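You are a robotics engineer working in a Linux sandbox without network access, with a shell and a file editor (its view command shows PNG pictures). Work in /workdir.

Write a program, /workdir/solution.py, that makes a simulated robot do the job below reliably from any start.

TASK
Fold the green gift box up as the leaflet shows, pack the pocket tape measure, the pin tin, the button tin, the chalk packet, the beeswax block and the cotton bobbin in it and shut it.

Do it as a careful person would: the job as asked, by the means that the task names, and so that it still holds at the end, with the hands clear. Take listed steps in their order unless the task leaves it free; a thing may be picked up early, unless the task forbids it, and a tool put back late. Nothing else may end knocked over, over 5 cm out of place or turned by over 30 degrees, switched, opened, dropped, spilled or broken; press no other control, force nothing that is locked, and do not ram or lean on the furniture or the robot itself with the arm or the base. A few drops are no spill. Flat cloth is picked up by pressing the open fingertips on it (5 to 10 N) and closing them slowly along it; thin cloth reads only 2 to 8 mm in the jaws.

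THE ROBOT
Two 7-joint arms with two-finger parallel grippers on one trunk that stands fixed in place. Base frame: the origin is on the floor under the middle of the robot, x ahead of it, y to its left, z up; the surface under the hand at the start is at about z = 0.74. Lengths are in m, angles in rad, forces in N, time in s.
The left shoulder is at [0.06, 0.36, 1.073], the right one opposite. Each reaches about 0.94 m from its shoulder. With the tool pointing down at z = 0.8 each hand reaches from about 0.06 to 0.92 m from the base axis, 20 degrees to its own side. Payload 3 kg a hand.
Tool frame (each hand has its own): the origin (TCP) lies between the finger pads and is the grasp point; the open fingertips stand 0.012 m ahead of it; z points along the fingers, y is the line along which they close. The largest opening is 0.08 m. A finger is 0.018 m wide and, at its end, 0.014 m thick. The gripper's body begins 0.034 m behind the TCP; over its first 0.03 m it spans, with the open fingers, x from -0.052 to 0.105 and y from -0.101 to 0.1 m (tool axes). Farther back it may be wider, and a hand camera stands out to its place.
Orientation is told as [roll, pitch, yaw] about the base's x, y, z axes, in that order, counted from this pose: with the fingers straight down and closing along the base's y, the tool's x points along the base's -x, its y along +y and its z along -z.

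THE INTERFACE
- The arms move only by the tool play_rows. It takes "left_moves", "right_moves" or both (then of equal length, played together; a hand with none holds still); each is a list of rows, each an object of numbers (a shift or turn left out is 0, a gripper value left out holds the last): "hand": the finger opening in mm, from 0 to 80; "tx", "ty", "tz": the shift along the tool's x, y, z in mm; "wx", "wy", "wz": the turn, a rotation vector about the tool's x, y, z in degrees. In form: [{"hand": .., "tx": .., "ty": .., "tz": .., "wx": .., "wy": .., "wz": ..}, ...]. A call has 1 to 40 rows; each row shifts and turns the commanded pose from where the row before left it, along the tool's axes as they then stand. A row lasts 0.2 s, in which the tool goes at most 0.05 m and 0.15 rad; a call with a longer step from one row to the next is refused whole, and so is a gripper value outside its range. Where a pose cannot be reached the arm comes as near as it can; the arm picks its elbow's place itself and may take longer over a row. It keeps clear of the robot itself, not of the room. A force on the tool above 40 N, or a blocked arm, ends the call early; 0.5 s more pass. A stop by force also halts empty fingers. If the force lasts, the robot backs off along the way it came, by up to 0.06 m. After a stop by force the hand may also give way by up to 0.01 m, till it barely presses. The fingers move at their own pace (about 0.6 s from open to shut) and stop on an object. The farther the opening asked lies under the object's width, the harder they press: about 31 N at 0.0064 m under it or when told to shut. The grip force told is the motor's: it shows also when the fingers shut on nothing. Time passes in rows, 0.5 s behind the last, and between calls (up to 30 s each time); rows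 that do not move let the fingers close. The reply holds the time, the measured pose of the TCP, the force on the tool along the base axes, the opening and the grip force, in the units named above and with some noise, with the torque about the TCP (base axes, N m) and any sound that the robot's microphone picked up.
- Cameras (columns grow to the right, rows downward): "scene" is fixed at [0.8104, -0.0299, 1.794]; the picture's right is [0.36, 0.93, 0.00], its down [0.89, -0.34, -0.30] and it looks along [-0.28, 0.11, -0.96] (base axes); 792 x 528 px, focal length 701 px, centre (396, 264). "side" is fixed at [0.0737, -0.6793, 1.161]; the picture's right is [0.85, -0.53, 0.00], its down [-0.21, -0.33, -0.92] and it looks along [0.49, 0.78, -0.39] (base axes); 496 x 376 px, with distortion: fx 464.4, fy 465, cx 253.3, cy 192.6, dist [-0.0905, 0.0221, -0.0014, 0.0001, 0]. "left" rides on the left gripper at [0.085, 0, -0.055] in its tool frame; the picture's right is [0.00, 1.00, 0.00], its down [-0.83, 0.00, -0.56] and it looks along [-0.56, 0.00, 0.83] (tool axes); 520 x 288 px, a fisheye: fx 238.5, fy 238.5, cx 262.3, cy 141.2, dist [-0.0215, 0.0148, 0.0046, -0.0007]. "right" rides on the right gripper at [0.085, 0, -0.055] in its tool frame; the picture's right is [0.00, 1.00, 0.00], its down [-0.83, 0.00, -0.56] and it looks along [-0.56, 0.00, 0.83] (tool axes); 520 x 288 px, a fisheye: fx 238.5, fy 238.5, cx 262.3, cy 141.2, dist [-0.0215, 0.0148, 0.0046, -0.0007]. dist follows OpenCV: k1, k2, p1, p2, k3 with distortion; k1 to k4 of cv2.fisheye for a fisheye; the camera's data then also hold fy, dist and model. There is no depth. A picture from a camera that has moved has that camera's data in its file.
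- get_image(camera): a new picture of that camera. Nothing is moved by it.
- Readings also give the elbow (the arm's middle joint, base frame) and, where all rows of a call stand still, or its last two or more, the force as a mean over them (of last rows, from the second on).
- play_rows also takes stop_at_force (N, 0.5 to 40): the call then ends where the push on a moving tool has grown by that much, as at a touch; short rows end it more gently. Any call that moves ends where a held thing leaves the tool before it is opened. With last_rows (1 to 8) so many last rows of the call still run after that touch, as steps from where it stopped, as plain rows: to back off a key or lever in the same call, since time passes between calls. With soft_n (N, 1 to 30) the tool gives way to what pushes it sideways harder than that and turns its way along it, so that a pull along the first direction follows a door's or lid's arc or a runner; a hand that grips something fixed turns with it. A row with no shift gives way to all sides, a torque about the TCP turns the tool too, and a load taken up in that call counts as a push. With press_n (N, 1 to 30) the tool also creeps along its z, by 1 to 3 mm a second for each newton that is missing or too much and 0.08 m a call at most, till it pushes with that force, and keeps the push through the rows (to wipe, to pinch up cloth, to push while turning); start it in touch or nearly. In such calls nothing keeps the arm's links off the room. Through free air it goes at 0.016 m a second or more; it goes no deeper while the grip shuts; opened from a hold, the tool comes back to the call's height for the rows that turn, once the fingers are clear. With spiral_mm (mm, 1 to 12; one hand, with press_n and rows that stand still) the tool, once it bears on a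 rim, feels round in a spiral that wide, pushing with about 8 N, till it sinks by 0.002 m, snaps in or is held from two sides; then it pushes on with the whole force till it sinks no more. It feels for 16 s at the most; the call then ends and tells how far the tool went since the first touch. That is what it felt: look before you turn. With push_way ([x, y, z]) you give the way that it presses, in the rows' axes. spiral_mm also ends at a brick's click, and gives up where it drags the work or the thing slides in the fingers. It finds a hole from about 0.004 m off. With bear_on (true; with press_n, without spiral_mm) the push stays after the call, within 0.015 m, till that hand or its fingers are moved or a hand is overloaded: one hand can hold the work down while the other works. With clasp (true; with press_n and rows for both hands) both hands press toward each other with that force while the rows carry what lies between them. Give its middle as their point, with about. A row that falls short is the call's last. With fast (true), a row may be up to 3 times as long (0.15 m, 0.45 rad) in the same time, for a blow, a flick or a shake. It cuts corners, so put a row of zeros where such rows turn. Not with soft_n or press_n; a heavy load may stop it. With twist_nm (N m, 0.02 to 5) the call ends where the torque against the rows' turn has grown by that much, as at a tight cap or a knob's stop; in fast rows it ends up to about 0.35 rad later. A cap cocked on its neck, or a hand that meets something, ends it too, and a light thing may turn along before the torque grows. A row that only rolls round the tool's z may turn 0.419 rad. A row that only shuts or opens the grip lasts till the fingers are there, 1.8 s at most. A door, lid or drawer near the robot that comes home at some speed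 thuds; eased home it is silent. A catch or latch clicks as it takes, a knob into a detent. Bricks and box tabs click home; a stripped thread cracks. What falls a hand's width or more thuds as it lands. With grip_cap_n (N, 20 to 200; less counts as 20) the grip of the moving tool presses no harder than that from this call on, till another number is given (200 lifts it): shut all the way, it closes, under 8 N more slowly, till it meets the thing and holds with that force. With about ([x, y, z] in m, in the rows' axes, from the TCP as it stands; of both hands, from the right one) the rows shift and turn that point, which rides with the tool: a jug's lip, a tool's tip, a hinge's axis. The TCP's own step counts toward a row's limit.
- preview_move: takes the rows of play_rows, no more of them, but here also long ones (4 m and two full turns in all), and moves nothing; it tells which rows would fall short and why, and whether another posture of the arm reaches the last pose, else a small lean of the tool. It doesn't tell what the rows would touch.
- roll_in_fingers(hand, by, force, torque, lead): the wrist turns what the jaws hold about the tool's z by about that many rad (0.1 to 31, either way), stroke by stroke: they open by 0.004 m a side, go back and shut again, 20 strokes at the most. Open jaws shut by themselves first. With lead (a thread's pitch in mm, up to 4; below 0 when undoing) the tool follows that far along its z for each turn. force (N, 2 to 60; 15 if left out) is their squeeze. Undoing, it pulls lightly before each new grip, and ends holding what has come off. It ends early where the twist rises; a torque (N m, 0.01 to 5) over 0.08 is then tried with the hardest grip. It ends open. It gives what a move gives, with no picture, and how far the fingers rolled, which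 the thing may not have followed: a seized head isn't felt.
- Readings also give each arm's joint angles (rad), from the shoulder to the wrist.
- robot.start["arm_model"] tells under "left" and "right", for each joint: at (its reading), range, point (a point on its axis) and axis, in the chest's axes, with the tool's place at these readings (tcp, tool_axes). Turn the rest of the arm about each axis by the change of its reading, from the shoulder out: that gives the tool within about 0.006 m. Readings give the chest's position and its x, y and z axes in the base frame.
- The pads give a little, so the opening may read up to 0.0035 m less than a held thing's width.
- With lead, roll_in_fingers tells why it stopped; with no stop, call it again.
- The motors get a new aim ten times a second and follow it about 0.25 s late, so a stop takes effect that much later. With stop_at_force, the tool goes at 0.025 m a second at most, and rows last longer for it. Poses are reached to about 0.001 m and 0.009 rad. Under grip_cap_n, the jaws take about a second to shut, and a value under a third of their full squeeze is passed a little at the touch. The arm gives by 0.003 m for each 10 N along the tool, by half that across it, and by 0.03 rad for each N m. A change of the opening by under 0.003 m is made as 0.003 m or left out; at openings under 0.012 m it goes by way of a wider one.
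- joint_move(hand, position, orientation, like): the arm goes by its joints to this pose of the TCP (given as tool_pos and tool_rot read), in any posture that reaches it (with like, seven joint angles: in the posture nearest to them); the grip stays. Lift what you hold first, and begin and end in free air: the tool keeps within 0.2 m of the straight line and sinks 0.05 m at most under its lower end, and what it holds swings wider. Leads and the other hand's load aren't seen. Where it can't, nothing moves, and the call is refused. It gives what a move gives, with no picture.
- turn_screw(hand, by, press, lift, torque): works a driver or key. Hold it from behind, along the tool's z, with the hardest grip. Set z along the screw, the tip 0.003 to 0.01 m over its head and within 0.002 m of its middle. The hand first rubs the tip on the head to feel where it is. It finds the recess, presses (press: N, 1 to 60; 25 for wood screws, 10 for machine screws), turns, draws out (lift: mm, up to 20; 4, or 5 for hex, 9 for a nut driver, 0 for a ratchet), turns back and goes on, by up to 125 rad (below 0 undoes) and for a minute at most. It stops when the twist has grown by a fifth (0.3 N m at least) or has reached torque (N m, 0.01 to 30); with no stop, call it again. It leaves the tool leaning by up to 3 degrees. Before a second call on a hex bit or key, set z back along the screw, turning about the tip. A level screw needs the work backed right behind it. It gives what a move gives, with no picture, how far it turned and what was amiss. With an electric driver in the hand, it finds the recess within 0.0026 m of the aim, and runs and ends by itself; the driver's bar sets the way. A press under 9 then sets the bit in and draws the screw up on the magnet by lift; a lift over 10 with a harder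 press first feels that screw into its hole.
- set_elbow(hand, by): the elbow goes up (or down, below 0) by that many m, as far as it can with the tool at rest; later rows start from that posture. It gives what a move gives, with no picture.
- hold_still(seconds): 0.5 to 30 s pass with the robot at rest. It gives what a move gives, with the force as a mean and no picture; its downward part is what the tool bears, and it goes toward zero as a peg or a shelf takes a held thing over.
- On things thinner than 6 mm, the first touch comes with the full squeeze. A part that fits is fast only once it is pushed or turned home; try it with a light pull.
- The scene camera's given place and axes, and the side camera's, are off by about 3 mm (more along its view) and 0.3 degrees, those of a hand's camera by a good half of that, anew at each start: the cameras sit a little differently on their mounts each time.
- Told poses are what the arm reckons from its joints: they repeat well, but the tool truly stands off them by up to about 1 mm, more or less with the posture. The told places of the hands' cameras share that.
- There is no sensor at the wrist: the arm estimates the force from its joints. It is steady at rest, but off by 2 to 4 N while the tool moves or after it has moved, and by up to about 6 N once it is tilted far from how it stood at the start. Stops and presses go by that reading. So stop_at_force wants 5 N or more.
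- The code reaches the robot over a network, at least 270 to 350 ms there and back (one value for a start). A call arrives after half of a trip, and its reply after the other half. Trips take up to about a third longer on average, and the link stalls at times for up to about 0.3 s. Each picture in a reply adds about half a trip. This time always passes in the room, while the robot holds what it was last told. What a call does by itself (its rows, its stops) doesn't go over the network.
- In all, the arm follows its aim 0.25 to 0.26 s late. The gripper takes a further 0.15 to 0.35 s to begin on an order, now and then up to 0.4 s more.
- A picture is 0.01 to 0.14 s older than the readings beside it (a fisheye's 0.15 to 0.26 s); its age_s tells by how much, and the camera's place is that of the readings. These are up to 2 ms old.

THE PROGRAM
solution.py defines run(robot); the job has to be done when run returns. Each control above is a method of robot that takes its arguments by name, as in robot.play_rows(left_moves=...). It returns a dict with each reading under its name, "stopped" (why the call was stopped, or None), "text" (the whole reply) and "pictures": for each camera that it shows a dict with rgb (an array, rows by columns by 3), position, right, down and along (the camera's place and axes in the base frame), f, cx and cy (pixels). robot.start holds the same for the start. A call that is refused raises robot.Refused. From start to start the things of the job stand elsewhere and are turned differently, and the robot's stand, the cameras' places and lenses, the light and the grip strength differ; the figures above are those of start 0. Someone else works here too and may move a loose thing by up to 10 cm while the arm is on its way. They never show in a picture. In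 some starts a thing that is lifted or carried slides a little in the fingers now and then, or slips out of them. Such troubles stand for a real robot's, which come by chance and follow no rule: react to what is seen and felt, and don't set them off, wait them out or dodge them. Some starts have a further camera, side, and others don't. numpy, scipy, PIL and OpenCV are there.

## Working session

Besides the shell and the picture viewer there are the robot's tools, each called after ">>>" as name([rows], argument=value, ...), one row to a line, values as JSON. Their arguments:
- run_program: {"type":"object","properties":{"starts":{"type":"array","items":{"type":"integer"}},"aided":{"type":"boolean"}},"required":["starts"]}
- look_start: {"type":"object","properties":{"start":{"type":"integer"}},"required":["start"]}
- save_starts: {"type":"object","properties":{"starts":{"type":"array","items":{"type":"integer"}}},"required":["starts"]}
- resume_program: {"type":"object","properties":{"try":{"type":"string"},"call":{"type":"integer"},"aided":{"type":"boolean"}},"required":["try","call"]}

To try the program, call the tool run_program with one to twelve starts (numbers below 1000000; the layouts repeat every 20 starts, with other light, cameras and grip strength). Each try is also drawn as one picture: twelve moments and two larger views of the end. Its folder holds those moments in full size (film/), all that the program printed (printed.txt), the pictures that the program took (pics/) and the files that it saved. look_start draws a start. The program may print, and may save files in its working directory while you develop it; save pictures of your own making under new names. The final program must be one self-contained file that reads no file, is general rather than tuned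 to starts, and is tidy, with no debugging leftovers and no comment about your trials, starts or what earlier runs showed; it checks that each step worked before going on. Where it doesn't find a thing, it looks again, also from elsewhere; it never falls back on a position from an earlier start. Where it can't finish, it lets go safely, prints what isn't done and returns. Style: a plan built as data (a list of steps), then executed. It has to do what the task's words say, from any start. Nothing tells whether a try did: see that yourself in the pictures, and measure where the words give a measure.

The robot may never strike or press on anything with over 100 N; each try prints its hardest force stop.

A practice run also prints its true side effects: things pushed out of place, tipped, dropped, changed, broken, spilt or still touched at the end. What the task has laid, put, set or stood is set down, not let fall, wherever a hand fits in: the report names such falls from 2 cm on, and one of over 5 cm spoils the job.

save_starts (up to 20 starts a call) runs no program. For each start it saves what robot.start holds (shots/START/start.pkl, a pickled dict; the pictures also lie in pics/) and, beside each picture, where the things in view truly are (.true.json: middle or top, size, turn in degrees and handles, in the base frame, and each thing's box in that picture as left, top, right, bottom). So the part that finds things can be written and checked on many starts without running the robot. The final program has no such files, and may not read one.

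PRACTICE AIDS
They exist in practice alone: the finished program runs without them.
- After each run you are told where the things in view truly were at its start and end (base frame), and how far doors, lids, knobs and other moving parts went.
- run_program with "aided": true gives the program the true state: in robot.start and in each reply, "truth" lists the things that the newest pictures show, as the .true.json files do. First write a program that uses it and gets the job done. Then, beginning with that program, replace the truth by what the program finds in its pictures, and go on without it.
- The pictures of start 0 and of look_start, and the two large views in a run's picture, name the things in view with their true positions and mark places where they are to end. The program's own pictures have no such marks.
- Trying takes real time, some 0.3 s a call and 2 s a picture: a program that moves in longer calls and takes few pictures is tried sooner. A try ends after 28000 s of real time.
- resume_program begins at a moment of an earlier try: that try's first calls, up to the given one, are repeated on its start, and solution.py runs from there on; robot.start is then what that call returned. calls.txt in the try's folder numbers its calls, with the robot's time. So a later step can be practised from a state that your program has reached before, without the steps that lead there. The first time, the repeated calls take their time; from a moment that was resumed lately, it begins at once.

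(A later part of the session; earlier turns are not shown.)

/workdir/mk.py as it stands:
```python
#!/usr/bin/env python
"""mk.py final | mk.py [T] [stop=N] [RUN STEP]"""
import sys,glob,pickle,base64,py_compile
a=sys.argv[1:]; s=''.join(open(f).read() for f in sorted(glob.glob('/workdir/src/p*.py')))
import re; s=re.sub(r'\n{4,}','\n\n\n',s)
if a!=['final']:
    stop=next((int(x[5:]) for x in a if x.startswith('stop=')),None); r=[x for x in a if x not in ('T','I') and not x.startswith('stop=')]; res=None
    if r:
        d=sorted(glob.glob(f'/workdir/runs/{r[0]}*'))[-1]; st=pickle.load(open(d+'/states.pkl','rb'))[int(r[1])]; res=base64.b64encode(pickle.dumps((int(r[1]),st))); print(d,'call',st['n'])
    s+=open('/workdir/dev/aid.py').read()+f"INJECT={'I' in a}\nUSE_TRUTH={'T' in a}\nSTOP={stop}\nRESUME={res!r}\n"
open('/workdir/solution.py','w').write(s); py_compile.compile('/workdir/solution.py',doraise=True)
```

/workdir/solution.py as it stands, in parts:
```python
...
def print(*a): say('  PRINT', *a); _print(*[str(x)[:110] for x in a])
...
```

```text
truly, parts that move: green gift box right side turns from 90 (shut) to 0 (open) degrees: 0 at the start, 0 to 137.9 on the way, 88.8 at the end; green gift box right back ear turns from 90 (shut) to 0 (open) degrees: 0 at the start, -4.9 to 0.3 on the way, -1 at the end; green gift box right front ear turns from 90 (shut) to 0 (open) degrees: -0 at the start, -4.8 to 138.4 on the way, 89.6 at the end; green gift box back wall turns from 90 (shut) to 0 (open) degrees: -0 at the start, -0.9 to 3.5 on the way, -0 at the end; green gift box front wall turns from 90 (shut) to 0 (open) degrees: -0 at the start, -0 to 93 on the way, 89.5 at the end; green gift box wall top turns from 90 (shut) to 0 (open) degrees: -0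 at the start, -1 to 97 on the way, 80.9 at the end; green gift box right lid wing turns from 90 (shut) to 0 (open) degrees: 0 at the start, 0 to 0.1 on the way, 0.1 at the end; green gift box left back ear turns from 90 (shut) to 0 (open) degrees: 0 at the start, -8.6 to 0 on the way, -0.9 at the end
fold the front wall over the ears: test after raise
done
joints [ 0.66  0.82  0.22  1.7  -0.27  0.66  1.07]

start 520: the program ran to its end; ended at 437 s after 164 calls; force stops 0; side effects: none; picture: runs/094_start520/film.png
truly, at the start (base frame, m): green gift box middle [0.57, 0.203, 0.741], turned -6.0 degrees; pocket tape measure middle [0.345, -0.193, 0.749], turned 38.0 degrees; green gift box inside top [0.57, 0.205, 0.743], turned -6.0 degrees; pin tin middle [0.495, -0.131, 0.748], turned -56.0 degrees; button tin middle [0.384, 0.005, 0.749], turned 121.0 degrees; chalk packet middle [0.639, -0.226, 0.748], turned -10.0 degrees; beeswax block middle [0.595, -0.056, 0.749], turned 3.0 degrees; cotton bobbin middle [0.477, -0.017, 0.749], turned 29.0 degrees; green gift box back wall middle [0.58, 0.31, 0.741], turned to -0.0 degrees (shut 90.0, open 0.0); green gift box left side middle [0.454, 0.215, 0.741], turned to 0.0 degrees (shut 90.0, open 0.0); green gift box left back ear middle [0.464, 0.32, 0.741], turned to 0.0 degrees (shut 90.0, open 0.0); green gift box right side middle [0.686, 0.192, 0.741], turned to 0.0 degrees (shut 90.0, open 0.0); green gift box right back ear middle [0.696, 0.298, 0.741], turned to 0.0 degrees (shut 90.0, open 0.0); green gift box front wall middle [0.56, 0.097, 0.741], turned to -0.0 degrees (shut 90.0, open 0.0); green gift box lid middle [0.59, 0.411, 0.741], turned to 0.0 degrees (shut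 90.0, open 0.0); green gift box left lid wing middle [0.484, 0.424, 0.741], turned to 0.0 degrees (shut 90.0, open 0.0)
truly, at the end (base frame, m): green gift box middle [0.456, 0.234, 0.742], turned 3.0 degrees; pocket tape measure middle [0.345, -0.193, 0.749], turned 38.0 degrees; green gift box inside top [0.456, 0.236, 0.743], turned 3.0 degrees; pin tin middle [0.495, -0.131, 0.748], turned -56.0 degrees; button tin middle [0.384, 0.005, 0.749], turned 121.0 degrees; chalk packet middle [0.639, -0.226, 0.748], turned -10.0 degrees; beeswax block middle [0.595, -0.056, 0.749], turned 3.0 degrees; cotton bobbin middle [0.477, -0.017, 0.749], turned 29.0 degrees; green gift box wall top middle [0.461, 0.155, 0.792], turned to 81.7 degrees (shut 90.0, open 0.0); green gift box inner wall middle [0.46, 0.159, 0.768], turned to 97.4 degrees (shut 90.0, open 0.0); green gift box front wall middle [0.461, 0.152, 0.767], turned to 89.5 degrees (shut 90.0, open 0.0); green gift box left front ear middle [0.398, 0.152, 0.767], turned to 89.6 degrees (shut 90.0, open 0.0); green gift box right front ear middle [0.523, 0.159, 0.767], turned to 89.6 degrees (shut 90.0, open 0.0); green gift box left side middle [0.364, 0.229, 0.767], turned to 88.8 degrees (shut 90.0, open 0.0); green gift box right side middle [0.548, 0.239, 0.767], turned to 88.8 degrees (shut 90.0, open 0.0); green gift box back wall middle [0.45, 0.34, 0.742], turned to -0.0 degrees (shut 90.0, open 0.0)
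truly, parts that move: green gift box back wall turns from 90 (shut) to 0 (open) degrees: -0 at the start, -1.7 to 1.2 on the way, -0 at the end; green gift box left side turns from 90 (shut) to 0 (open) degrees: 0 at the start, 0 to 140.2 on the way, 88.8 at the end; green gift box left back ear turns from 90 (shut) to 0 (open) degrees: 0 at the start, -8.8 to 0 on the way, -0.8 at the end; green gift box right side turns from 90 (shut) to 0 (open) degrees: 0 at the start, 0 to 141 on the way, 88.8 at the end; green gift box right back ear turns from 90 (shut) to 0 (open) degrees: 0 at the start, -10.4 to 0 on the way, -0.9 at the end; green gift box front wall turns from 90 (shut) to 0 (open) degrees: -0 at the start, -0 to 93.5 on the way, 89.5 at the end; green gift box lid turns from 90 (shut) to 0 (open) degrees: 0 at the start, -0.4 to 0.1 on the way, 0 at the end; green gift box left lid wing turns from 90 (shut) to 0 (open) degrees: 0 at the start, 0 to 0.1 on the way, 0.1 at the end
done
joints [ 0.68  0.78  0.24  1.77 -0.29  0.62  1.04]

start 521: the program ran to its end; ended at 453 s after 179 calls; force stops 0; side effects: none; picture: runs/094_start521/film.png
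truly, at the start (base frame, m): green gift box middle [0.545, 0.175, 0.741], turned 32.0 degrees; pocket tape measure middle [0.443, -0.095, 0.749], turned -76.0 degrees; green gift box inside top [0.544, 0.176, 0.743], turned 32.0 degrees; pin tin middle [0.418, -0.321, 0.748], turned 5.0 degrees; button tin middle [0.366, 0.009, 0.749], turned -155.0 degrees; chalk packet middle [0.59, -0.114, 0.748], turned -116.0 degrees; beeswax block middle [0.694, -0.125, 0.749], turned -108.0 degrees; cotton bobbin middle [0.486, -0.265, 0.749], turned 166.0 degrees; green gift box right side middle [0.643, 0.237, 0.741], turned to 0.0 degrees (shut 90.0, open 0.0); green gift box right front ear middle [0.701, 0.147, 0.741], turned to -0.0 degrees (shut 90.0, open 0.0); green gift box right back ear middle [0.586, 0.327, 0.741], turned to 0.0 degrees (shut 90.0, open 0.0); green gift box front wall middle [0.602, 0.085, 0.741], turned to -0.0 degrees (shut 90.0, open 0.0); leaflet middle [0.867, 0.195, 0.873], turned -79.0 degrees; green gift box back wall middle [0.488, 0.265, 0.741], turned to -0.0 degrees (shut 90.0, open 0.0); green gift box wall top middle [0.617, 0.061, 0.741], turned to -0.0 degrees (shut 90.0, open 0.0); green gift box inner wall middle [0.632, 0.037, 0.741], turned to -0.0 degrees (shut 90.0, open 0.0)
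truly, at the end (base frame, m): green gift box middle [0.453, 0.234, 0.742], turned 3.0 degrees; pocket tape measure middle [0.443, -0.095, 0.749], turned -76.0 degrees; green gift box inside top [0.452, 0.235, 0.743], turned 3.0 degrees; pin tin middle [0.418, -0.321, 0.748], turned 5.0 degrees; button tin middle [0.366, 0.009, 0.749], turned -155.0 degrees; chalk packet middle [0.59, -0.114, 0.748], turned -116.0 degrees; beeswax block middle [0.694, -0.125, 0.749], turned -108.0 degrees; cotton bobbin middle [0.486, -0.265, 0.749], turned 166.0 degrees; green gift box wall top middle [0.457, 0.155, 0.792], turned to 80.6 degrees (shut 90.0, open 0.0); green gift box inner wall middle [0.457, 0.159, 0.768], turned to 98.5 degrees (shut 90.0, open 0.0); green gift box front wall middle [0.457, 0.152, 0.767], turned to 89.5 degrees (shut 90.0, open 0.0); green gift box left front ear middle [0.395, 0.152, 0.767], turned to 89.6 degrees (shut 90.0, open 0.0); green gift box right front ear middle [0.52, 0.159, 0.767], turned to 89.6 degrees (shut 90.0, open 0.0); green gift box left side middle [0.361, 0.228, 0.767], turned to 88.8 degrees (shut 90.0, open 0.0); green gift box right side middle [0.544, 0.239, 0.767], turned to 88.8 degrees (shut 90.0, open 0.0); green gift box back wall middle [0.446, 0.34, 0.742], turned to -0.0 degrees (shut 90.0, open 0.0)
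truly, parts that move: green gift box right side turns from 90 (shut) to 0 (open) degrees: 0 at the start, 0 to 139.2 on the way, 88.8 at the end; green gift box right front ear turns from 90 (shut) to 0 (open) degrees: -0 at the start, -6.7 to 137.9 on the way, 89.6 at the end; green gift box right back ear turns from 90 (shut) to 0 (open) degrees: 0 at the start, -6.8 to 0 on the way, -0.8 at the end; green gift box front wall turns from 90 (shut) to 0 (open) degrees: -0 at the start, -0 to 93.7 on the way, 89.5 at the end; green gift box back wall turns from 90 (shut) to 0 (open) degrees: -0 at the start, -6.3 to 2.4 on the way, -0 at the end; green gift box wall top turns from 90 (shut) to 0 (open) degrees: -0 at the start, -0 to 97 on the way, 80.6 at the end; green gift box inner wall turns from 90 (shut) to 0 (open) degrees: -0 at the start, -0 to 106 on the way, 98.5 at the end; green gift box left back ear turns from 90 (shut) to 0 (open) degrees: 0 at the start, -6.8 to 0 on the way, -0.9 at the end
done
joints [ 0.68  0.78  0.25  1.78 -0.29  0.62  1.03]

start 522: the program ran to its end; ended at 431 s after 167 calls; force stops 0; side effects: none; picture: runs/094_start522/film.png
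truly, at the start (base frame, m): green gift box middle [0.576, 0.108, 0.741], turned 1.0 degrees; pocket tape measure middle [0.693, -0.276, 0.749], turned 45.0 degrees; green gift box inside top [0.576, 0.11, 0.743], turned 1.0 degrees; pin tin middle [0.445, -0.156, 0.748], turned 139.0 degrees; button tin middle [0.591, -0.237, 0.749], turned -126.0 degrees; chalk packet middle [0.522, -0.208, 0.748], turned -87.0 degrees; beeswax block middle [0.703, -0.094, 0.749], turned -169.0 degrees; cotton bobbin middle [0.497, -0.316, 0.749], turned -149.0 degrees; leaflet middle [0.844, 0.187, 0.873], turned -79.0 degrees; green gift box right back ear middle [0.692, 0.216, 0.741], turned to 0.0 degrees (shut 90.0, open 0.0); green gift box back wall middle [0.575, 0.215, 0.741], turned to -0.0 degrees (shut 90.0, open 0.0); green gift box right side middle [0.693, 0.109, 0.741], turned to 0.0 degrees (shut 90.0, open 0.0); green gift box right lid wing middle [0.681, 0.321, 0.741], turned to 0.0 degrees (shut 90.0, open 0.0); green gift box lid middle [0.574, 0.316, 0.741], turned to 0.0 degrees (shut 90.0, open 0.0); green gift box right front ear middle [0.694, 0.002, 0.741], turned to -0.0 degrees (shut 90.0, open 0.0); green gift box left back ear middle [0.459, 0.213, 0.741], turned to 0.0 degrees (shut 90.0, open 0.0)
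truly, at the end (base frame, m): green gift box middle [0.481, 0.11, 0.742], turned 6.0 degrees; pocket tape measure middle [0.693, -0.276, 0.749], turned 45.0 degrees; green gift box inside top [0.481, 0.112, 0.743], turned 6.0 degrees; pin tin middle [0.445, -0.156, 0.748], turned 139.0 degrees; button tin middle [0.591, -0.237, 0.749], turned -126.0 degrees; chalk packet middle [0.522, -0.208, 0.748], turned -87.0 degrees; beeswax block middle [0.703, -0.094, 0.749], turned -169.0 degrees; cotton bobbin middle [0.497, -0.316, 0.749], turned -149.0 degrees; green gift box wall top middle [0.489, 0.032, 0.792], turned to 80.9 degrees (shut 90.0, open 0.0); green gift box inner wall middle [0.489, 0.036, 0.768], turned to 98.2 degrees (shut 90.0, open 0.0); green gift box front wall middle [0.49, 0.029, 0.767], turned to 89.5 degrees (shut 90.0, open 0.0); green gift box left front ear middle [0.427, 0.025, 0.767], turned to 89.6 degrees (shut 90.0, open 0.0); green gift box right front ear middle [0.552, 0.039, 0.767], turned to 89.6 degrees (shut 90.0, open 0.0); green gift box left side middle [0.389, 0.1, 0.767], turned to 88.8 degrees (shut 90.0, open 0.0); green gift box right side middle [0.572, 0.12, 0.767], turned to 88.8 degrees (shut 90.0, open 0.0); green gift box back wall middle [0.469, 0.216, 0.742], turned to -0.1 degrees (shut 90.0, open 0.0)
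truly, parts that move: green gift box right back ear turns from 90 (shut) to 0 (open) degrees: 0 at the start, -6.8 to 0 on the way, -1 at the end; green gift box back wall turns from 90 (shut) to 0 (open) degrees: -0 at the start, -0.8 to 0.4 on the way, -0.1 at the end; green gift box right side turns from 90 (shut) to 0 (open) degrees: 0 at the start, 0 to 139.2 on the way, 88.8 at the end; green gift box right lid wing turns from 90 (shut) to 0 (open) degrees: 0 at the start, 0 to 0.1 on the way, 0.1 at the end; green gift box lid turns from 90 (shut) to 0 (open) degrees: 0 at the start, 0 to 0.6 on the way, 0 at the end; green gift box right front ear turns from 90 (shut) to 0 (open) degrees: -0 at the start, -6.7 to 138.5 on the way, 89.6 at the end; green gift box left back ear turns from 90 (shut) to 0 (open) degrees: 0 at the start, -9 to 0 on the way, -0.8 at the end; green gift box left side turns from 90 (shut) to 0 (open) degrees: 0 at the start, 0 to 140.4 on the way, 88.8 at the end
done
joints [ 0.48  0.64  0.23  2.06 -0.31  0.48  0.84]

start 524: the program ran to its end; ended at 430 s after 166 calls; force stops 1, the hardest at 40 N; side effects: none; picture: runs/094_start524/film.png
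truly, at the start (base frame, m): green gift box middle [0.505, 0.113, 0.741], turned -20.0 degrees; pocket tape measure middle [0.377, -0.201, 0.749], turned -119.0 degrees; green gift box inside top [0.505, 0.114, 0.743], turned -20.0 degrees; pin tin middle [0.681, -0.375, 0.748], turned -20.0 degrees; button tin middle [0.495, -0.259, 0.749], turned -167.0 degrees; chalk packet middle [0.603, -0.255, 0.748], turned -126.0 degrees; beeswax block middle [0.451, -0.399, 0.749], turned 111.0 degrees; cotton bobbin middle [0.535, -0.14, 0.749], turned 131.0 degrees; green gift box right side middle [0.614, 0.073, 0.741], turned to 0.0 degrees (shut 90.0, open 0.0); green gift box right front ear middle [0.577, -0.028, 0.741], turned to -0.0 degrees (shut 90.0, open 0.0); leaflet middle [0.911, 0.065, 0.873], turned -103.0 degrees; green gift box right back ear middle [0.651, 0.173, 0.741], turned to 0.0 degrees (shut 90.0, open 0.0); green gift box front wall middle [0.468, 0.012, 0.741], turned to -0.0 degrees (shut 90.0, open 0.0); green gift box wall top middle [0.459, -0.014, 0.741], turned to -0.0 degrees (shut 90.0, open 0.0); green gift box back wall middle [0.541, 0.213, 0.741], turned to -0.0 degrees (shut 90.0, open 0.0); green gift box inner wall middle [0.449, -0.041, 0.741], turned to -0.0 degrees (shut 90.0, open 0.0)
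truly, at the end (base frame, m): green gift box middle [0.485, 0.098, 0.742], turned -1.0 degrees; pocket tape measure middle [0.377, -0.201, 0.749], turned -119.0 degrees; green gift box inside top [0.485, 0.099, 0.743], turned -1.0 degrees; pin tin middle [0.681, -0.375, 0.748], turned -20.0 degrees; button tin middle [0.495, -0.259, 0.749], turned -167.0 degrees; chalk packet middle [0.603, -0.255, 0.748], turned -126.0 degrees; beeswax block middle [0.451, -0.399, 0.749], turned 111.0 degrees; cotton bobbin middle [0.535, -0.14, 0.749], turned 131.0 degrees; green gift box wall top middle [0.483, 0.019, 0.792], turned to 82.7 degrees (shut 90.0, open 0.0); green gift box inner wall middle [0.483, 0.023, 0.768], turned to 96.5 degrees (shut 90.0, open 0.0); green gift box front wall middle [0.483, 0.016, 0.767], turned to 89.5 degrees (shut 90.0, open 0.0); green gift box left front ear middle [0.42, 0.021, 0.767], turned to 89.6 degrees (shut 90.0, open 0.0); green gift box right front ear middle [0.545, 0.018, 0.767], turned to 89.6 degrees (shut 90.0, open 0.0); green gift box left side middle [0.393, 0.1, 0.767], turned to 88.9 degrees (shut 90.0, open 0.0); green gift box right side middle [0.577, 0.095, 0.767], turned to 88.9 degrees (shut 90.0, open 0.0); green gift box back wall middle [0.487, 0.204, 0.742], turned to -0.0 degrees (shut 90.0, open 0.0)
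truly, parts that move: green gift box right side turns from 90 (shut) to 0 (open) degrees: 0 at the start, 0 to 139.5 on the way, 88.9 at the end; green gift box right front ear turns from 90 (shut) to 0 (open) degrees: -0 at the start, -7.1 to 139.3 on the way, 89.6 at the end; green gift box right back ear turns from 90 (shut) to 0 (open) degrees: 0 at the start, -7.3 to 0 on the way, -1 at the end; green gift box front wall turns from 90 (shut) to 0 (open) degrees: -0 at the start, -0 to 92.3 on the way, 89.5 at the end; green gift box wall top turns from 90 (shut) to 0 (open) degrees: -0 at the start, -0 to 97.3 on the way, 82.7 at the end; green gift box back wall turns from 90 (shut) to 0 (open) degrees: -0 at the start, -1.2 to 0.5 on the way, -0 at the end; green gift box inner wall turns from 90 (shut) to 0 (open) degrees: -0 at the start, -0 to 104.1 on the way, 96.5 at the end; green gift box left lid wing turns from 90 (shut) to 0 (open) degrees: 0 at the start, 0 to 0.1 on the way, 0.1 at the end
done
joints [ 0.46  0.61  0.25  2.11 -0.32  0.46  0.98]

start 527: the program ran to its end; ended at 398 s after 154 calls; force stops 0; side effects: none; picture: runs/094_start527/film.png
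truly, at the start (base frame, m): green gift box middle [0.569, 0.038, 0.741], turned 1.0 degrees; pocket tape measure middle [0.498, -0.224, 0.749], turned -35.0 degrees; green gift box inside top [0.569, 0.04, 0.743], turned 1.0 degrees; pin tin middle [0.685, -0.32, 0.748], turned 176.0 degrees; button tin middle [0.643, -0.215, 0.749], turned -112.0 degrees; chalk packet middle [0.756, -0.197, 0.748], turned -85.0 degrees; beeswax block middle [0.773, -0.332, 0.749], turned 100.0 degrees; cotton bobbin middle [0.772, -0.104, 0.749], turned -104.0 degrees; green gift box left side middle [0.452, 0.037, 0.741], turned to 0.0 degrees (shut 90.0, open 0.0); green gift box left back ear middle [0.451, 0.143, 0.741], turned to 0.0 degrees (shut 90.0, open 0.0); green gift box left front ear middle [0.453, -0.071, 0.741], turned to -0.0 degrees (shut 90.0, open 0.0); green gift box back wall middle [0.567, 0.145, 0.741], turned to -0.0 degrees (shut 90.0, open 0.0); green gift box front wall middle [0.57, -0.069, 0.741], turned to -0.0 degrees (shut 90.0, open 0.0); green gift box wall top middle [0.57, -0.097, 0.741], turned to -0.0 degrees (shut 90.0, open 0.0); green gift box left lid wing middle [0.46, 0.248, 0.741], turned to 0.0 degrees (shut 90.0, open 0.0); green gift box inner wall middle [0.571, -0.125, 0.741], turned to -0.0 degrees (shut 90.0, open 0.0)
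truly, at the end (base frame, m): green gift box middle [0.524, 0.037, 0.742], turned 8.0 degrees; pocket tape measure middle [0.498, -0.224, 0.749], turned -35.0 degrees; green gift box inside top [0.523, 0.039, 0.743], turned 8.0 degrees; pin tin middle [0.685, -0.32, 0.748], turned 176.0 degrees; button tin middle [0.643, -0.215, 0.749], turned -112.0 degrees; chalk packet middle [0.756, -0.197, 0.748], turned -85.0 degrees; beeswax block middle [0.773, -0.332, 0.749], turned 100.0 degrees; cotton bobbin middle [0.772, -0.104, 0.749], turned -104.0 degrees; green gift box wall top middle [0.534, -0.041, 0.792], turned to 85.2 degrees (shut 90.0, open 0.0); green gift box inner wall middle [0.533, -0.037, 0.767], turned to 94.0 degrees (shut 90.0, open 0.0); green gift box front wall middle [0.534, -0.044, 0.767], turned to 89.4 degrees (shut 90.0, open 0.0); green gift box left front ear middle [0.472, -0.049, 0.767], turned to 89.6 degrees (shut 90.0, open 0.0); green gift box right front ear middle [0.596, -0.032, 0.767], turned to 89.6 degrees (shut 90.0, open 0.0); green gift box left side middle [0.432, 0.025, 0.767], turned to 89.0 degrees (shut 90.0, open 0.0); green gift box right side middle [0.615, 0.049, 0.767], turned to 89.0 degrees (shut 90.0, open 0.0); green gift box back wall middle [0.509, 0.143, 0.742], turned to -0.0 degrees (shut 90.0, open 0.0)
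truly, parts that move: green gift box left side turns from 90 (shut) to 0 (open) degrees: 0 at the start, 0 to 141.3 on the way, 89 at the end; green gift box left back ear turns from 90 (shut) to 0 (open) degrees: 0 at the start, -11 to 0 on the way, -1 at the end; green gift box left front ear turns from 90 (shut) to 0 (open) degrees: -0 at the start, -10.8 to 138.6 on the way, 89.6 at the end; green gift box back wall turns from 90 (shut) to 0 (open) degrees: -0 at the start, -0.6 to 1.4 on the way, -0 at the end; green gift box front wall turns from 90 (shut) to 0 (open) degrees: -0 at the start, -0 to 94.1 on the way, 89.4 at the end; green gift box wall top turns from 90 (shut) to 0 (open) degrees: -0 at the start, -0 to 98 on the way, 85.2 at the end; green gift box left lid wing turns from 90 (shut) to 0 (open) degrees: 0 at the start, 0 to 0.1 on the way, 0.1 at the end; green gift box inner wall turns from 90 (shut) to 0 (open) degrees: -0 at the start, -0 to 103.8 on the way, 94 at the end
done
joints [ 0.31  0.62  0.26  2.1  -0.33  0.46  0.68]

start 528: the program ran to its end; ended at 447 s after 174 calls; force stops 0; side effects: none; picture: runs/094_start528/film.png
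truly, at the start (base frame, m): green gift box middle [0.39, 0.113, 0.741], turned 7.0 degrees; pocket tape measure middle [0.475, -0.134, 0.749], turned 127.0 degrees; green gift box inside top [0.389, 0.115, 0.743], turned 7.0 degrees; pin tin middle [0.318, -0.18, 0.748], turned -145.0 degrees; button tin middle [0.538, -0.347, 0.749], turned 169.0 degrees; chalk packet middle [0.567, -0.262, 0.748], turned -68.0 degrees; beeswax block middle [0.568, -0.111, 0.749], turned -63.0 degrees; cotton bobbin middle [0.379, -0.286, 0.749], turned 94.0 degrees; green gift box right side middle [0.505, 0.128, 0.741], turned to 0.0 degrees (shut 90.0, open 0.0); green gift box right front ear middle [0.519, 0.021, 0.741], turned to -0.0 degrees (shut 90.0, open 0.0); green gift box right back ear middle [0.492, 0.233, 0.741], turned to 0.0 degrees (shut 90.0, open 0.0); leaflet middle [0.862, 0.079, 0.873], turned -102.0 degrees; green gift box front wall middle [0.403, 0.007, 0.741], turned to -0.0 degrees (shut 90.0, open 0.0); green gift box wall top middle [0.406, -0.021, 0.741], turned to -0.0 degrees (shut 90.0, open 0.0); green gift box inner wall middle [0.41, -0.049, 0.741], turned to -0.0 degrees (shut 90.0, open 0.0); green gift box back wall middle [0.376, 0.219, 0.741], turned to -0.0 degrees (shut 90.0, open 0.0)
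truly, at the end (base frame, m): green gift box middle [0.432, 0.137, 0.742], turned -1.0 degrees; pocket tape measure middle [0.475, -0.134, 0.749], turned 127.0 degrees; green gift box inside top [0.432, 0.139, 0.743], turned -1.0 degrees; pin tin middle [0.318, -0.18, 0.748], turned -145.0 degrees; button tin middle [0.538, -0.347, 0.749], turned 169.0 degrees; chalk packet middle [0.567, -0.262, 0.748], turned -68.0 degrees; beeswax block middle [0.568, -0.111, 0.749], turned -63.0 degrees; cotton bobbin middle [0.379, -0.286, 0.749], turned 94.0 degrees; green gift box wall top middle [0.431, 0.059, 0.792], turned to 80.5 degrees (shut 90.0, open 0.0); green gift box inner wall middle [0.431, 0.063, 0.768], turned to 98.6 degrees (shut 90.0, open 0.0); green gift box front wall middle [0.431, 0.055, 0.767], turned to 89.5 degrees (shut 90.0, open 0.0); green gift box right front ear middle [0.494, 0.058, 0.767], turned to 89.6 degrees (shut 90.0, open 0.0); green gift box left front ear middle [0.368, 0.06, 0.767], turned to 89.6 degrees (shut 90.0, open 0.0); green gift box right side middle [0.524, 0.136, 0.767], turned to 88.8 degrees (shut 90.0, open 0.0); green gift box left side middle [0.34, 0.139, 0.767], turned to 88.8 degrees (shut 90.0, open 0.0); green gift box back wall middle [0.434, 0.244, 0.741], turned to -0.0 degrees (shut 90.0, open 0.0)
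truly, parts that move: green gift box right side turns from 90 (shut) to 0 (open) degrees: 0 at the start, 0 to 139 on the way, 88.8 at the end; green gift box right front ear turns from 90 (shut) to 0 (open) degrees: -0 at the start, -6.5 to 139.2 on the way, 89.6 at the end; green gift box right back ear turns from 90 (shut) to 0 (open) degrees: 0 at the start, -6.7 to 0 on the way, -1 at the end; green gift box front wall turns from 90 (shut) to 0 (open) degrees: -0 at the start, -0 to 94 on the way, 89.5 at the end; green gift box wall top turns from 90 (shut) to 0 (open) degrees: -0 at the start, -0 to 97.4 on the way, 80.5 at the end; green gift box inner wall turns from 90 (shut) to 0 (open) degrees: -0 at the start, -0 to 100.4 on the way, 98.6 at the end; green gift box back wall turns from 90 (shut) to 0 (open) degrees: -0 at the start, -0.6 to 0.9 on the way, -0 at the end; green gift box right lid wing turns from 90 (shut) to 0 (open) degrees: 0 at the start, 0 to 0.1 on the way, 0.1 at the end
done
joints [ 0.53  0.6   0.28  2.14 -0.36  0.45  1.11]

start 530: the program ran to its end; ended at 440 s after 176 calls; force stops 0; side effects: none; picture: runs/094_start530/film.png
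truly, at the start (base frame, m): green gift box middle [0.541, 0.23, 0.741], turned -50.0 degrees; pocket tape measure middle [0.407, -0.094, 0.749], turned -110.0 degrees; green gift box inside top [0.542, 0.231, 0.743], turned -50.0 degrees; pin tin middle [0.464, -0.187, 0.748], turned -94.0 degrees; button tin middle [0.603, -0.043, 0.749], turned -29.0 degrees; chalk packet middle [0.648, 0.033, 0.748], turned 9.0 degrees; beeswax block middle [0.53, -0.216, 0.749], turned -94.0 degrees; cotton bobbin middle [0.616, -0.239, 0.749], turned -122.0 degrees; green gift box front wall middle [0.458, 0.162, 0.741], turned to -0.0 degrees (shut 90.0, open 0.0); green gift box left side middle [0.466, 0.32, 0.741], turned to 0.0 degrees (shut 90.0, open 0.0); green gift box back wall middle [0.623, 0.298, 0.741], turned to -0.0 degrees (shut 90.0, open 0.0); green gift box right side middle [0.615, 0.14, 0.741], turned to 0.0 degrees (shut 90.0, open 0.0); green gift box wall top middle [0.437, 0.144, 0.741], turned to -0.0 degrees (shut 90.0, open 0.0); green gift box left front ear middle [0.384, 0.251, 0.741], turned to -0.0 degrees (shut 90.0, open 0.0); green gift box left back ear middle [0.549, 0.388, 0.741], turned to 0.0 degrees (shut 90.0, open 0.0); green gift box inner wall middle [0.415, 0.126, 0.741], turned to -0.0 degrees (shut 90.0, open 0.0)
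truly, at the end (base frame, m): green gift box middle [0.429, 0.179, 0.742], turned -9.0 degrees; pocket tape measure middle [0.407, -0.094, 0.749], turned -110.0 degrees; green gift box inside top [0.43, 0.181, 0.743], turned -9.0 degrees; pin tin middle [0.464, -0.187, 0.748], turned -94.0 degrees; button tin middle [0.603, -0.043, 0.749], turned -29.0 degrees; chalk packet middle [0.648, 0.033, 0.748], turned 9.0 degrees; beeswax block middle [0.53, -0.216, 0.749], turned -94.0 degrees; cotton bobbin middle [0.616, -0.239, 0.749], turned -122.0 degrees; green gift box wall top middle [0.417, 0.102, 0.792], turned to 85.0 degrees (shut 90.0, open 0.0); green gift box inner wall middle [0.418, 0.106, 0.767], turned to 94.1 degrees (shut 90.0, open 0.0); green gift box front wall middle [0.417, 0.099, 0.767], turned to 89.4 degrees (shut 90.0, open 0.0); green gift box right front ear middle [0.479, 0.092, 0.767], turned to 89.6 degrees (shut 90.0, open 0.0); green gift box left front ear middle [0.355, 0.112, 0.767], turned to 89.6 degrees (shut 90.0, open 0.0); green gift box right side middle [0.52, 0.165, 0.767], turned to 89.0 degrees (shut 90.0, open 0.0); green gift box left side middle [0.339, 0.194, 0.767], turned to 89.0 degrees (shut 90.0, open 0.0); green gift box back wall middle [0.446, 0.285, 0.741], turned to -0.0 degrees (shut 90.0, open 0.0)
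truly, parts that move: green gift box front wall turns from 90 (shut) to 0 (open) degrees: -0 at the start, -0 to 94.4 on the way, 89.4 at the end; green gift box left side turns from 90 (shut) to 0 (open) degrees: 0 at the start, 0 to 140 on the way, 89 at the end; green gift box back wall turns from 90 (shut) to 0 (open) degrees: -0 at the start, -0.8 to 0.9 on the way, -0 at the end; green gift box right side turns from 90 (shut) to 0 (open) degrees: 0 at the start, 0 to 140.2 on the way, 89 at the end; green gift box wall top turns from 90 (shut) to 0 (open) degrees: -0 at the start, -0 to 97.1 on the way, 85 at the end; green gift box left front ear turns from 90 (shut) to 0 (open) degrees: -0 at the start, -8.1 to 140 on the way, 89.6 at the end; green gift box left back ear turns from 90 (shut) to 0 (open) degrees: 0 at the start, -8.3 to 0 on the way, -0.9 at the end; green gift box inner wall turns from 90 (shut) to 0 (open) degrees: -0 at the start, -0 to 107.8 on the way, 94.1 at the end
fold the front wall over the ears: test after raise
done
joints [ 0.61  0.65  0.28  2.04 -0.36  0.5   1.32]

start 531: the program ran to its end; ended at 379 s after 149 calls; force stops 0; side effects: none; picture: runs/094_start531/film.png
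truly, at the start (base frame, m): green gift box middle [0.501, 0.095, 0.741], turned 2.0 degrees; pocket tape measure middle [0.587, -0.342, 0.749], turned -22.0 degrees; green gift box inside top [0.501, 0.097, 0.743], turned 2.0 degrees; pin tin middle [0.53, -0.19, 0.748], turned 149.0 degrees; button tin middle [0.464, -0.265, 0.749], turned -102.0 degrees; chalk packet middle [0.452, -0.161, 0.748], turned 87.0 degrees; beeswax block middle [0.666, -0.098, 0.749], turned 93.0 degrees; cotton bobbin middle [0.708, -0.276, 0.749], turned 39.0 degrees; green gift box right back ear middle [0.614, 0.205, 0.741], turned to 0.0 degrees (shut 90.0, open 0.0); green gift box right side middle [0.618, 0.099, 0.741], turned to 0.0 degrees (shut 90.0, open 0.0); green gift box back wall middle [0.497, 0.202, 0.741], turned to -0.0 degrees (shut 90.0, open 0.0); green gift box right lid wing middle [0.6, 0.31, 0.741], turned to 0.0 degrees (shut 90.0, open 0.0); green gift box right front ear middle [0.621, -0.008, 0.741], turned to -0.0 degrees (shut 90.0, open 0.0); green gift box lid middle [0.494, 0.304, 0.741], turned to 0.0 degrees (shut 90.0, open 0.0); green gift box front wall middle [0.504, -0.011, 0.741], turned to -0.0 degrees (shut 90.0, open 0.0); leaflet middle [0.896, 0.062, 0.873], turned -76.0 degrees
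truly, at the end (base frame, m): green gift box middle [0.506, 0.096, 0.742], turned 2.0 degrees; pocket tape measure middle [0.587, -0.342, 0.749], turned -22.0 degrees; green gift box inside top [0.506, 0.098, 0.743], turned 2.0 degrees; pin tin middle [0.53, -0.19, 0.748], turned 149.0 degrees; button tin middle [0.464, -0.265, 0.749], turned -102.0 degrees; chalk packet middle [0.452, -0.161, 0.748], turned 87.0 degrees; beeswax block middle [0.666, -0.098, 0.749], turned 93.0 degrees; cotton bobbin middle [0.708, -0.276, 0.749], turned 39.0 degrees; green gift box wall top middle [0.508, 0.018, 0.792], turned to 81.3 degrees (shut 90.0, open 0.0); green gift box inner wall middle [0.508, 0.021, 0.768], turned to 97.8 degrees (shut 90.0, open 0.0); green gift box front wall middle [0.508, 0.014, 0.767], turned to 89.5 degrees (shut 90.0, open 0.0); green gift box right front ear middle [0.571, 0.02, 0.767], turned to 89.6 degrees (shut 90.0, open 0.0); green gift box left front ear middle [0.446, 0.016, 0.767], turned to 89.6 degrees (shut 90.0, open 0.0); green gift box right side middle [0.598, 0.099, 0.767], turned to 88.8 degrees (shut 90.0, open 0.0); green gift box left side middle [0.414, 0.093, 0.767], turned to 88.8 degrees (shut 90.0, open 0.0); green gift box back wall middle [0.502, 0.203, 0.741], turned to -0.0 degrees (shut 90.0, open 0.0)
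truly, parts that move: green gift box right back ear turns from 90 (shut) to 0 (open) degrees: 0 at the start, -6 to 0 on the way, -1.1 at the end; green gift box right side turns from 90 (shut) to 0 (open) degrees: 0 at the start, 0 to 138.6 on the way, 88.8 at the end; green gift box back wall turns from 90 (shut) to 0 (open) degrees: -0 at the start, -0.8 to 1.5 on the way, -0 at the end; green gift box right lid wing turns from 90 (shut) to 0 (open) degrees: 0 at the start, 0 to 0.1 on the way, 0.1 at the end; green gift box right front ear turns from 90 (shut) to 0 (open) degrees: -0 at the start, -5.9 to 140.1 on the way, 89.6 at the end; green gift box lid turns from 90 (shut) to 0 (open) degrees: 0 at the start, 0 to 0.6 on the way, 0.1 at the end; green gift box front wall turns from 90 (shut) to 0 (open) degrees: -0 at the start, -0 to 95.5 on the way, 89.5 at the end; green gift box left back ear turns from 90 (shut) to 0 (open) degrees: 0 at the start, -9.4 to 0 on the way, -0.8 at the end
fold the front wall over the ears: test after raise
done
joints [ 0.46  0.65  0.22  2.04 -0.28  0.49  0.86]

start 534: the program ran to its end; ended at 396 s after 153 calls; force stops 0; side effects: none; picture: runs/094_start534/film.png
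truly, at the start (base frame, m): green gift box middle [0.477, 0.194, 0.741], turned 17.0 degrees; pocket tape measure middle [0.49, -0.076, 0.749], turned 9.0 degrees; green gift box inside top [0.476, 0.196, 0.743], turned 17.0 degrees; pin tin middle [0.363, -0.185, 0.748], turned -119.0 degrees; button tin middle [0.372, -0.08, 0.749], turned -42.0 degrees; chalk packet middle [0.455, -0.274, 0.748], turned 79.0 degrees; beeswax block middle [0.541, -0.203, 0.749], turned -65.0 degrees; cotton bobbin middle [0.578, -0.102, 0.749], turned -93.0 degrees; leaflet middle [0.814, 0.26, 0.873], turned -100.0 degrees; green gift box right side middle [0.588, 0.228, 0.741], turned to 0.0 degrees (shut 90.0, open 0.0); green gift box right front ear middle [0.619, 0.126, 0.741], turned to -0.0 degrees (shut 90.0, open 0.0); green gift box right back ear middle [0.557, 0.33, 0.741], turned to 0.0 degrees (shut 90.0, open 0.0); green gift box front wall middle [0.508, 0.092, 0.741], turned to -0.0 degrees (shut 90.0, open 0.0); green gift box back wall middle [0.445, 0.296, 0.741], turned to -0.0 degrees (shut 90.0, open 0.0); green gift box wall top middle [0.516, 0.065, 0.741], turned to -0.0 degrees (shut 90.0, open 0.0); green gift box inner wall middle [0.524, 0.038, 0.741], turned to -0.0 degrees (shut 90.0, open 0.0)
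truly, at the end (base frame, m): green gift box middle [0.436, 0.167, 0.742], turned 4.0 degrees; pocket tape measure middle [0.49, -0.076, 0.749], turned 9.0 degrees; green gift box inside top [0.436, 0.169, 0.743], turned 4.0 degrees; pin tin middle [0.363, -0.185, 0.748], turned -119.0 degrees; button tin middle [0.372, -0.08, 0.749], turned -42.0 degrees; chalk packet middle [0.455, -0.274, 0.748], turned 79.0 degrees; beeswax block middle [0.541, -0.203, 0.749], turned -65.0 degrees; cotton bobbin middle [0.578, -0.102, 0.749], turned -93.0 degrees; green gift box wall top middle [0.442, 0.089, 0.792], turned to 81.0 degrees (shut 90.0, open 0.0); green gift box inner wall middle [0.441, 0.093, 0.768], turned to 98.0 degrees (shut 90.0, open 0.0); green gift box front wall middle [0.442, 0.086, 0.767], turned to 89.5 degrees (shut 90.0, open 0.0); green gift box right front ear middle [0.504, 0.093, 0.767], turned to 89.6 degrees (shut 90.0, open 0.0); green gift box left front ear middle [0.379, 0.085, 0.767], turned to 89.6 degrees (shut 90.0, open 0.0); green gift box right side middle [0.528, 0.174, 0.767], turned to 88.8 degrees (shut 90.0, open 0.0); green gift box left side middle [0.345, 0.161, 0.767], turned to 88.8 degrees (shut 90.0, open 0.0); green gift box back wall middle [0.429, 0.274, 0.741], turned to -0.0 degrees (shut 90.0, open 0.0)
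truly, parts that move: green gift box right side turns from 90 (shut) to 0 (open) degrees: 0 at the start, 0 to 139.7 on the way, 88.8 at the end; green gift box right front ear turns from 90 (shut) to 0 (open) degrees: -0 at the start, -7.5 to 140.1 on the way, 89.6 at the end; green gift box right back ear turns from 90 (shut) to 0 (open) degrees: 0 at the start, -7.7 to 0 on the way, -1 at the end; green gift box front wall turns from 90 (shut) to 0 (open) degrees: -0 at the start, -0 to 91.9 on the way, 89.5 at the end; green gift box back wall turns from 90 (shut) to 0 (open) degrees: -0 at the start, -0.4 to 0.9 on the way, -0 at the end; green gift box wall top turns from 90 (shut) to 0 (open) degrees: -0 at the start, -0 to 96.8 on the way, 81 at the end; green gift box inner wall turns from 90 (shut) to 0 (open) degrees: -0 at the start, -0 to 103 on the way, 98 at the end; green gift box right lid wing turns from 90 (shut) to 0 (open) degrees: 0 at the start, 0 to 0.1 on the way, 0.1 at the end
done
joints [ 0.58  0.66  0.27  2.03 -0.34  0.5   1.03]
```

```bash
cd /workdir; ./mk.py final; python -c "import solution; print('ok')"; wc solution.py; cp solution.py tmp/final_094.py; ls runs | tail -30
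```

```text
ok
 1552  9258 73942 solution.py
091_start431
091_start432
091_start434
091_start436
091_start438
092_start500
092_start502
092_start503
092_start505
092_start506
092_start507
092_start509
092_start512
092_start513
092_start515
092_start516
092_start518
093_start503
094_start429
094_start436
094_start506
094_start520
094_start521
094_start522
094_start524
094_start527
094_start528
094_start530
094_start531
094_start534
```

```bash
cd /workdir; for s in 506 436 524; do echo == $s; grep -n -i -B3 -A3 "stop" runs/094_start$s/log.txt | cut -c1-220 | head -40; done
```

```text
== 506
30-  biased 116 d1.6,-4.2,0.3 ffe84/81
31-  table 119 0.5 0.5 F8
32-  look 131 r ['F']  d1.6,-1.8,0.2 ffe84/81
33:  ! 134 stopped in row 7 (right hand): the force on the tool passed its limit at 40 N 
34:  PRINT fold the front wall over the ears: stopped in row 7 (right hand): the force on the tool passed its limit at 40 N (the readings are from after the stop); the commanded pose is now the measured one
35-  look 145 l []  d1.0,-1.5,0.2 nfe82/79 ffe84/81
36-  look 153 r ['F']  d1.2,-2.4,0.3 ffe84/81
37-  table 156 0.5 0.5 F8
== 436
31-  table 119 0.3 0.3 F11
32-  test after roll
33-  look 138 r []  d0.7,-9.7,-0.3 T52/53 I50/28
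34:  ! 156 stopped in row 3 (left hand): the force on the tool passed its limit at 40 N 
35:  PRINT fold the front wall over the ears: stopped in row 3 (left hand): the force on the tool passed its limit at 40 N (the readings are from after the stop); the commanded pose is now the measured one
36-  look 167 l []  d1.8,-1.8,-0.4 ffe82/80 F58/48 T52/38 I50/49
37-  look 175 r []  d1.1,-7.6,-0.4 T52/38 I50/49
38-  ! 190  heard: click, click
== 524
29-  table 116 0.3 0.3 F11
30-  test after roll
31-  look 135 r []  d0.6,-6.4,0.2 T52/53 I50/28
32:  ! 145 stopped in row 3 (right hand): the force on the tool passed its limit at 40 N 
33-  ! 152  heard: click, click
34-  PRINT done
35-  look 160 r []  d0.3,0.8,0.0 ns90/89 fs88/89 nfe90/90 ffe90/90 F90/90 T82/83 I98/96
```

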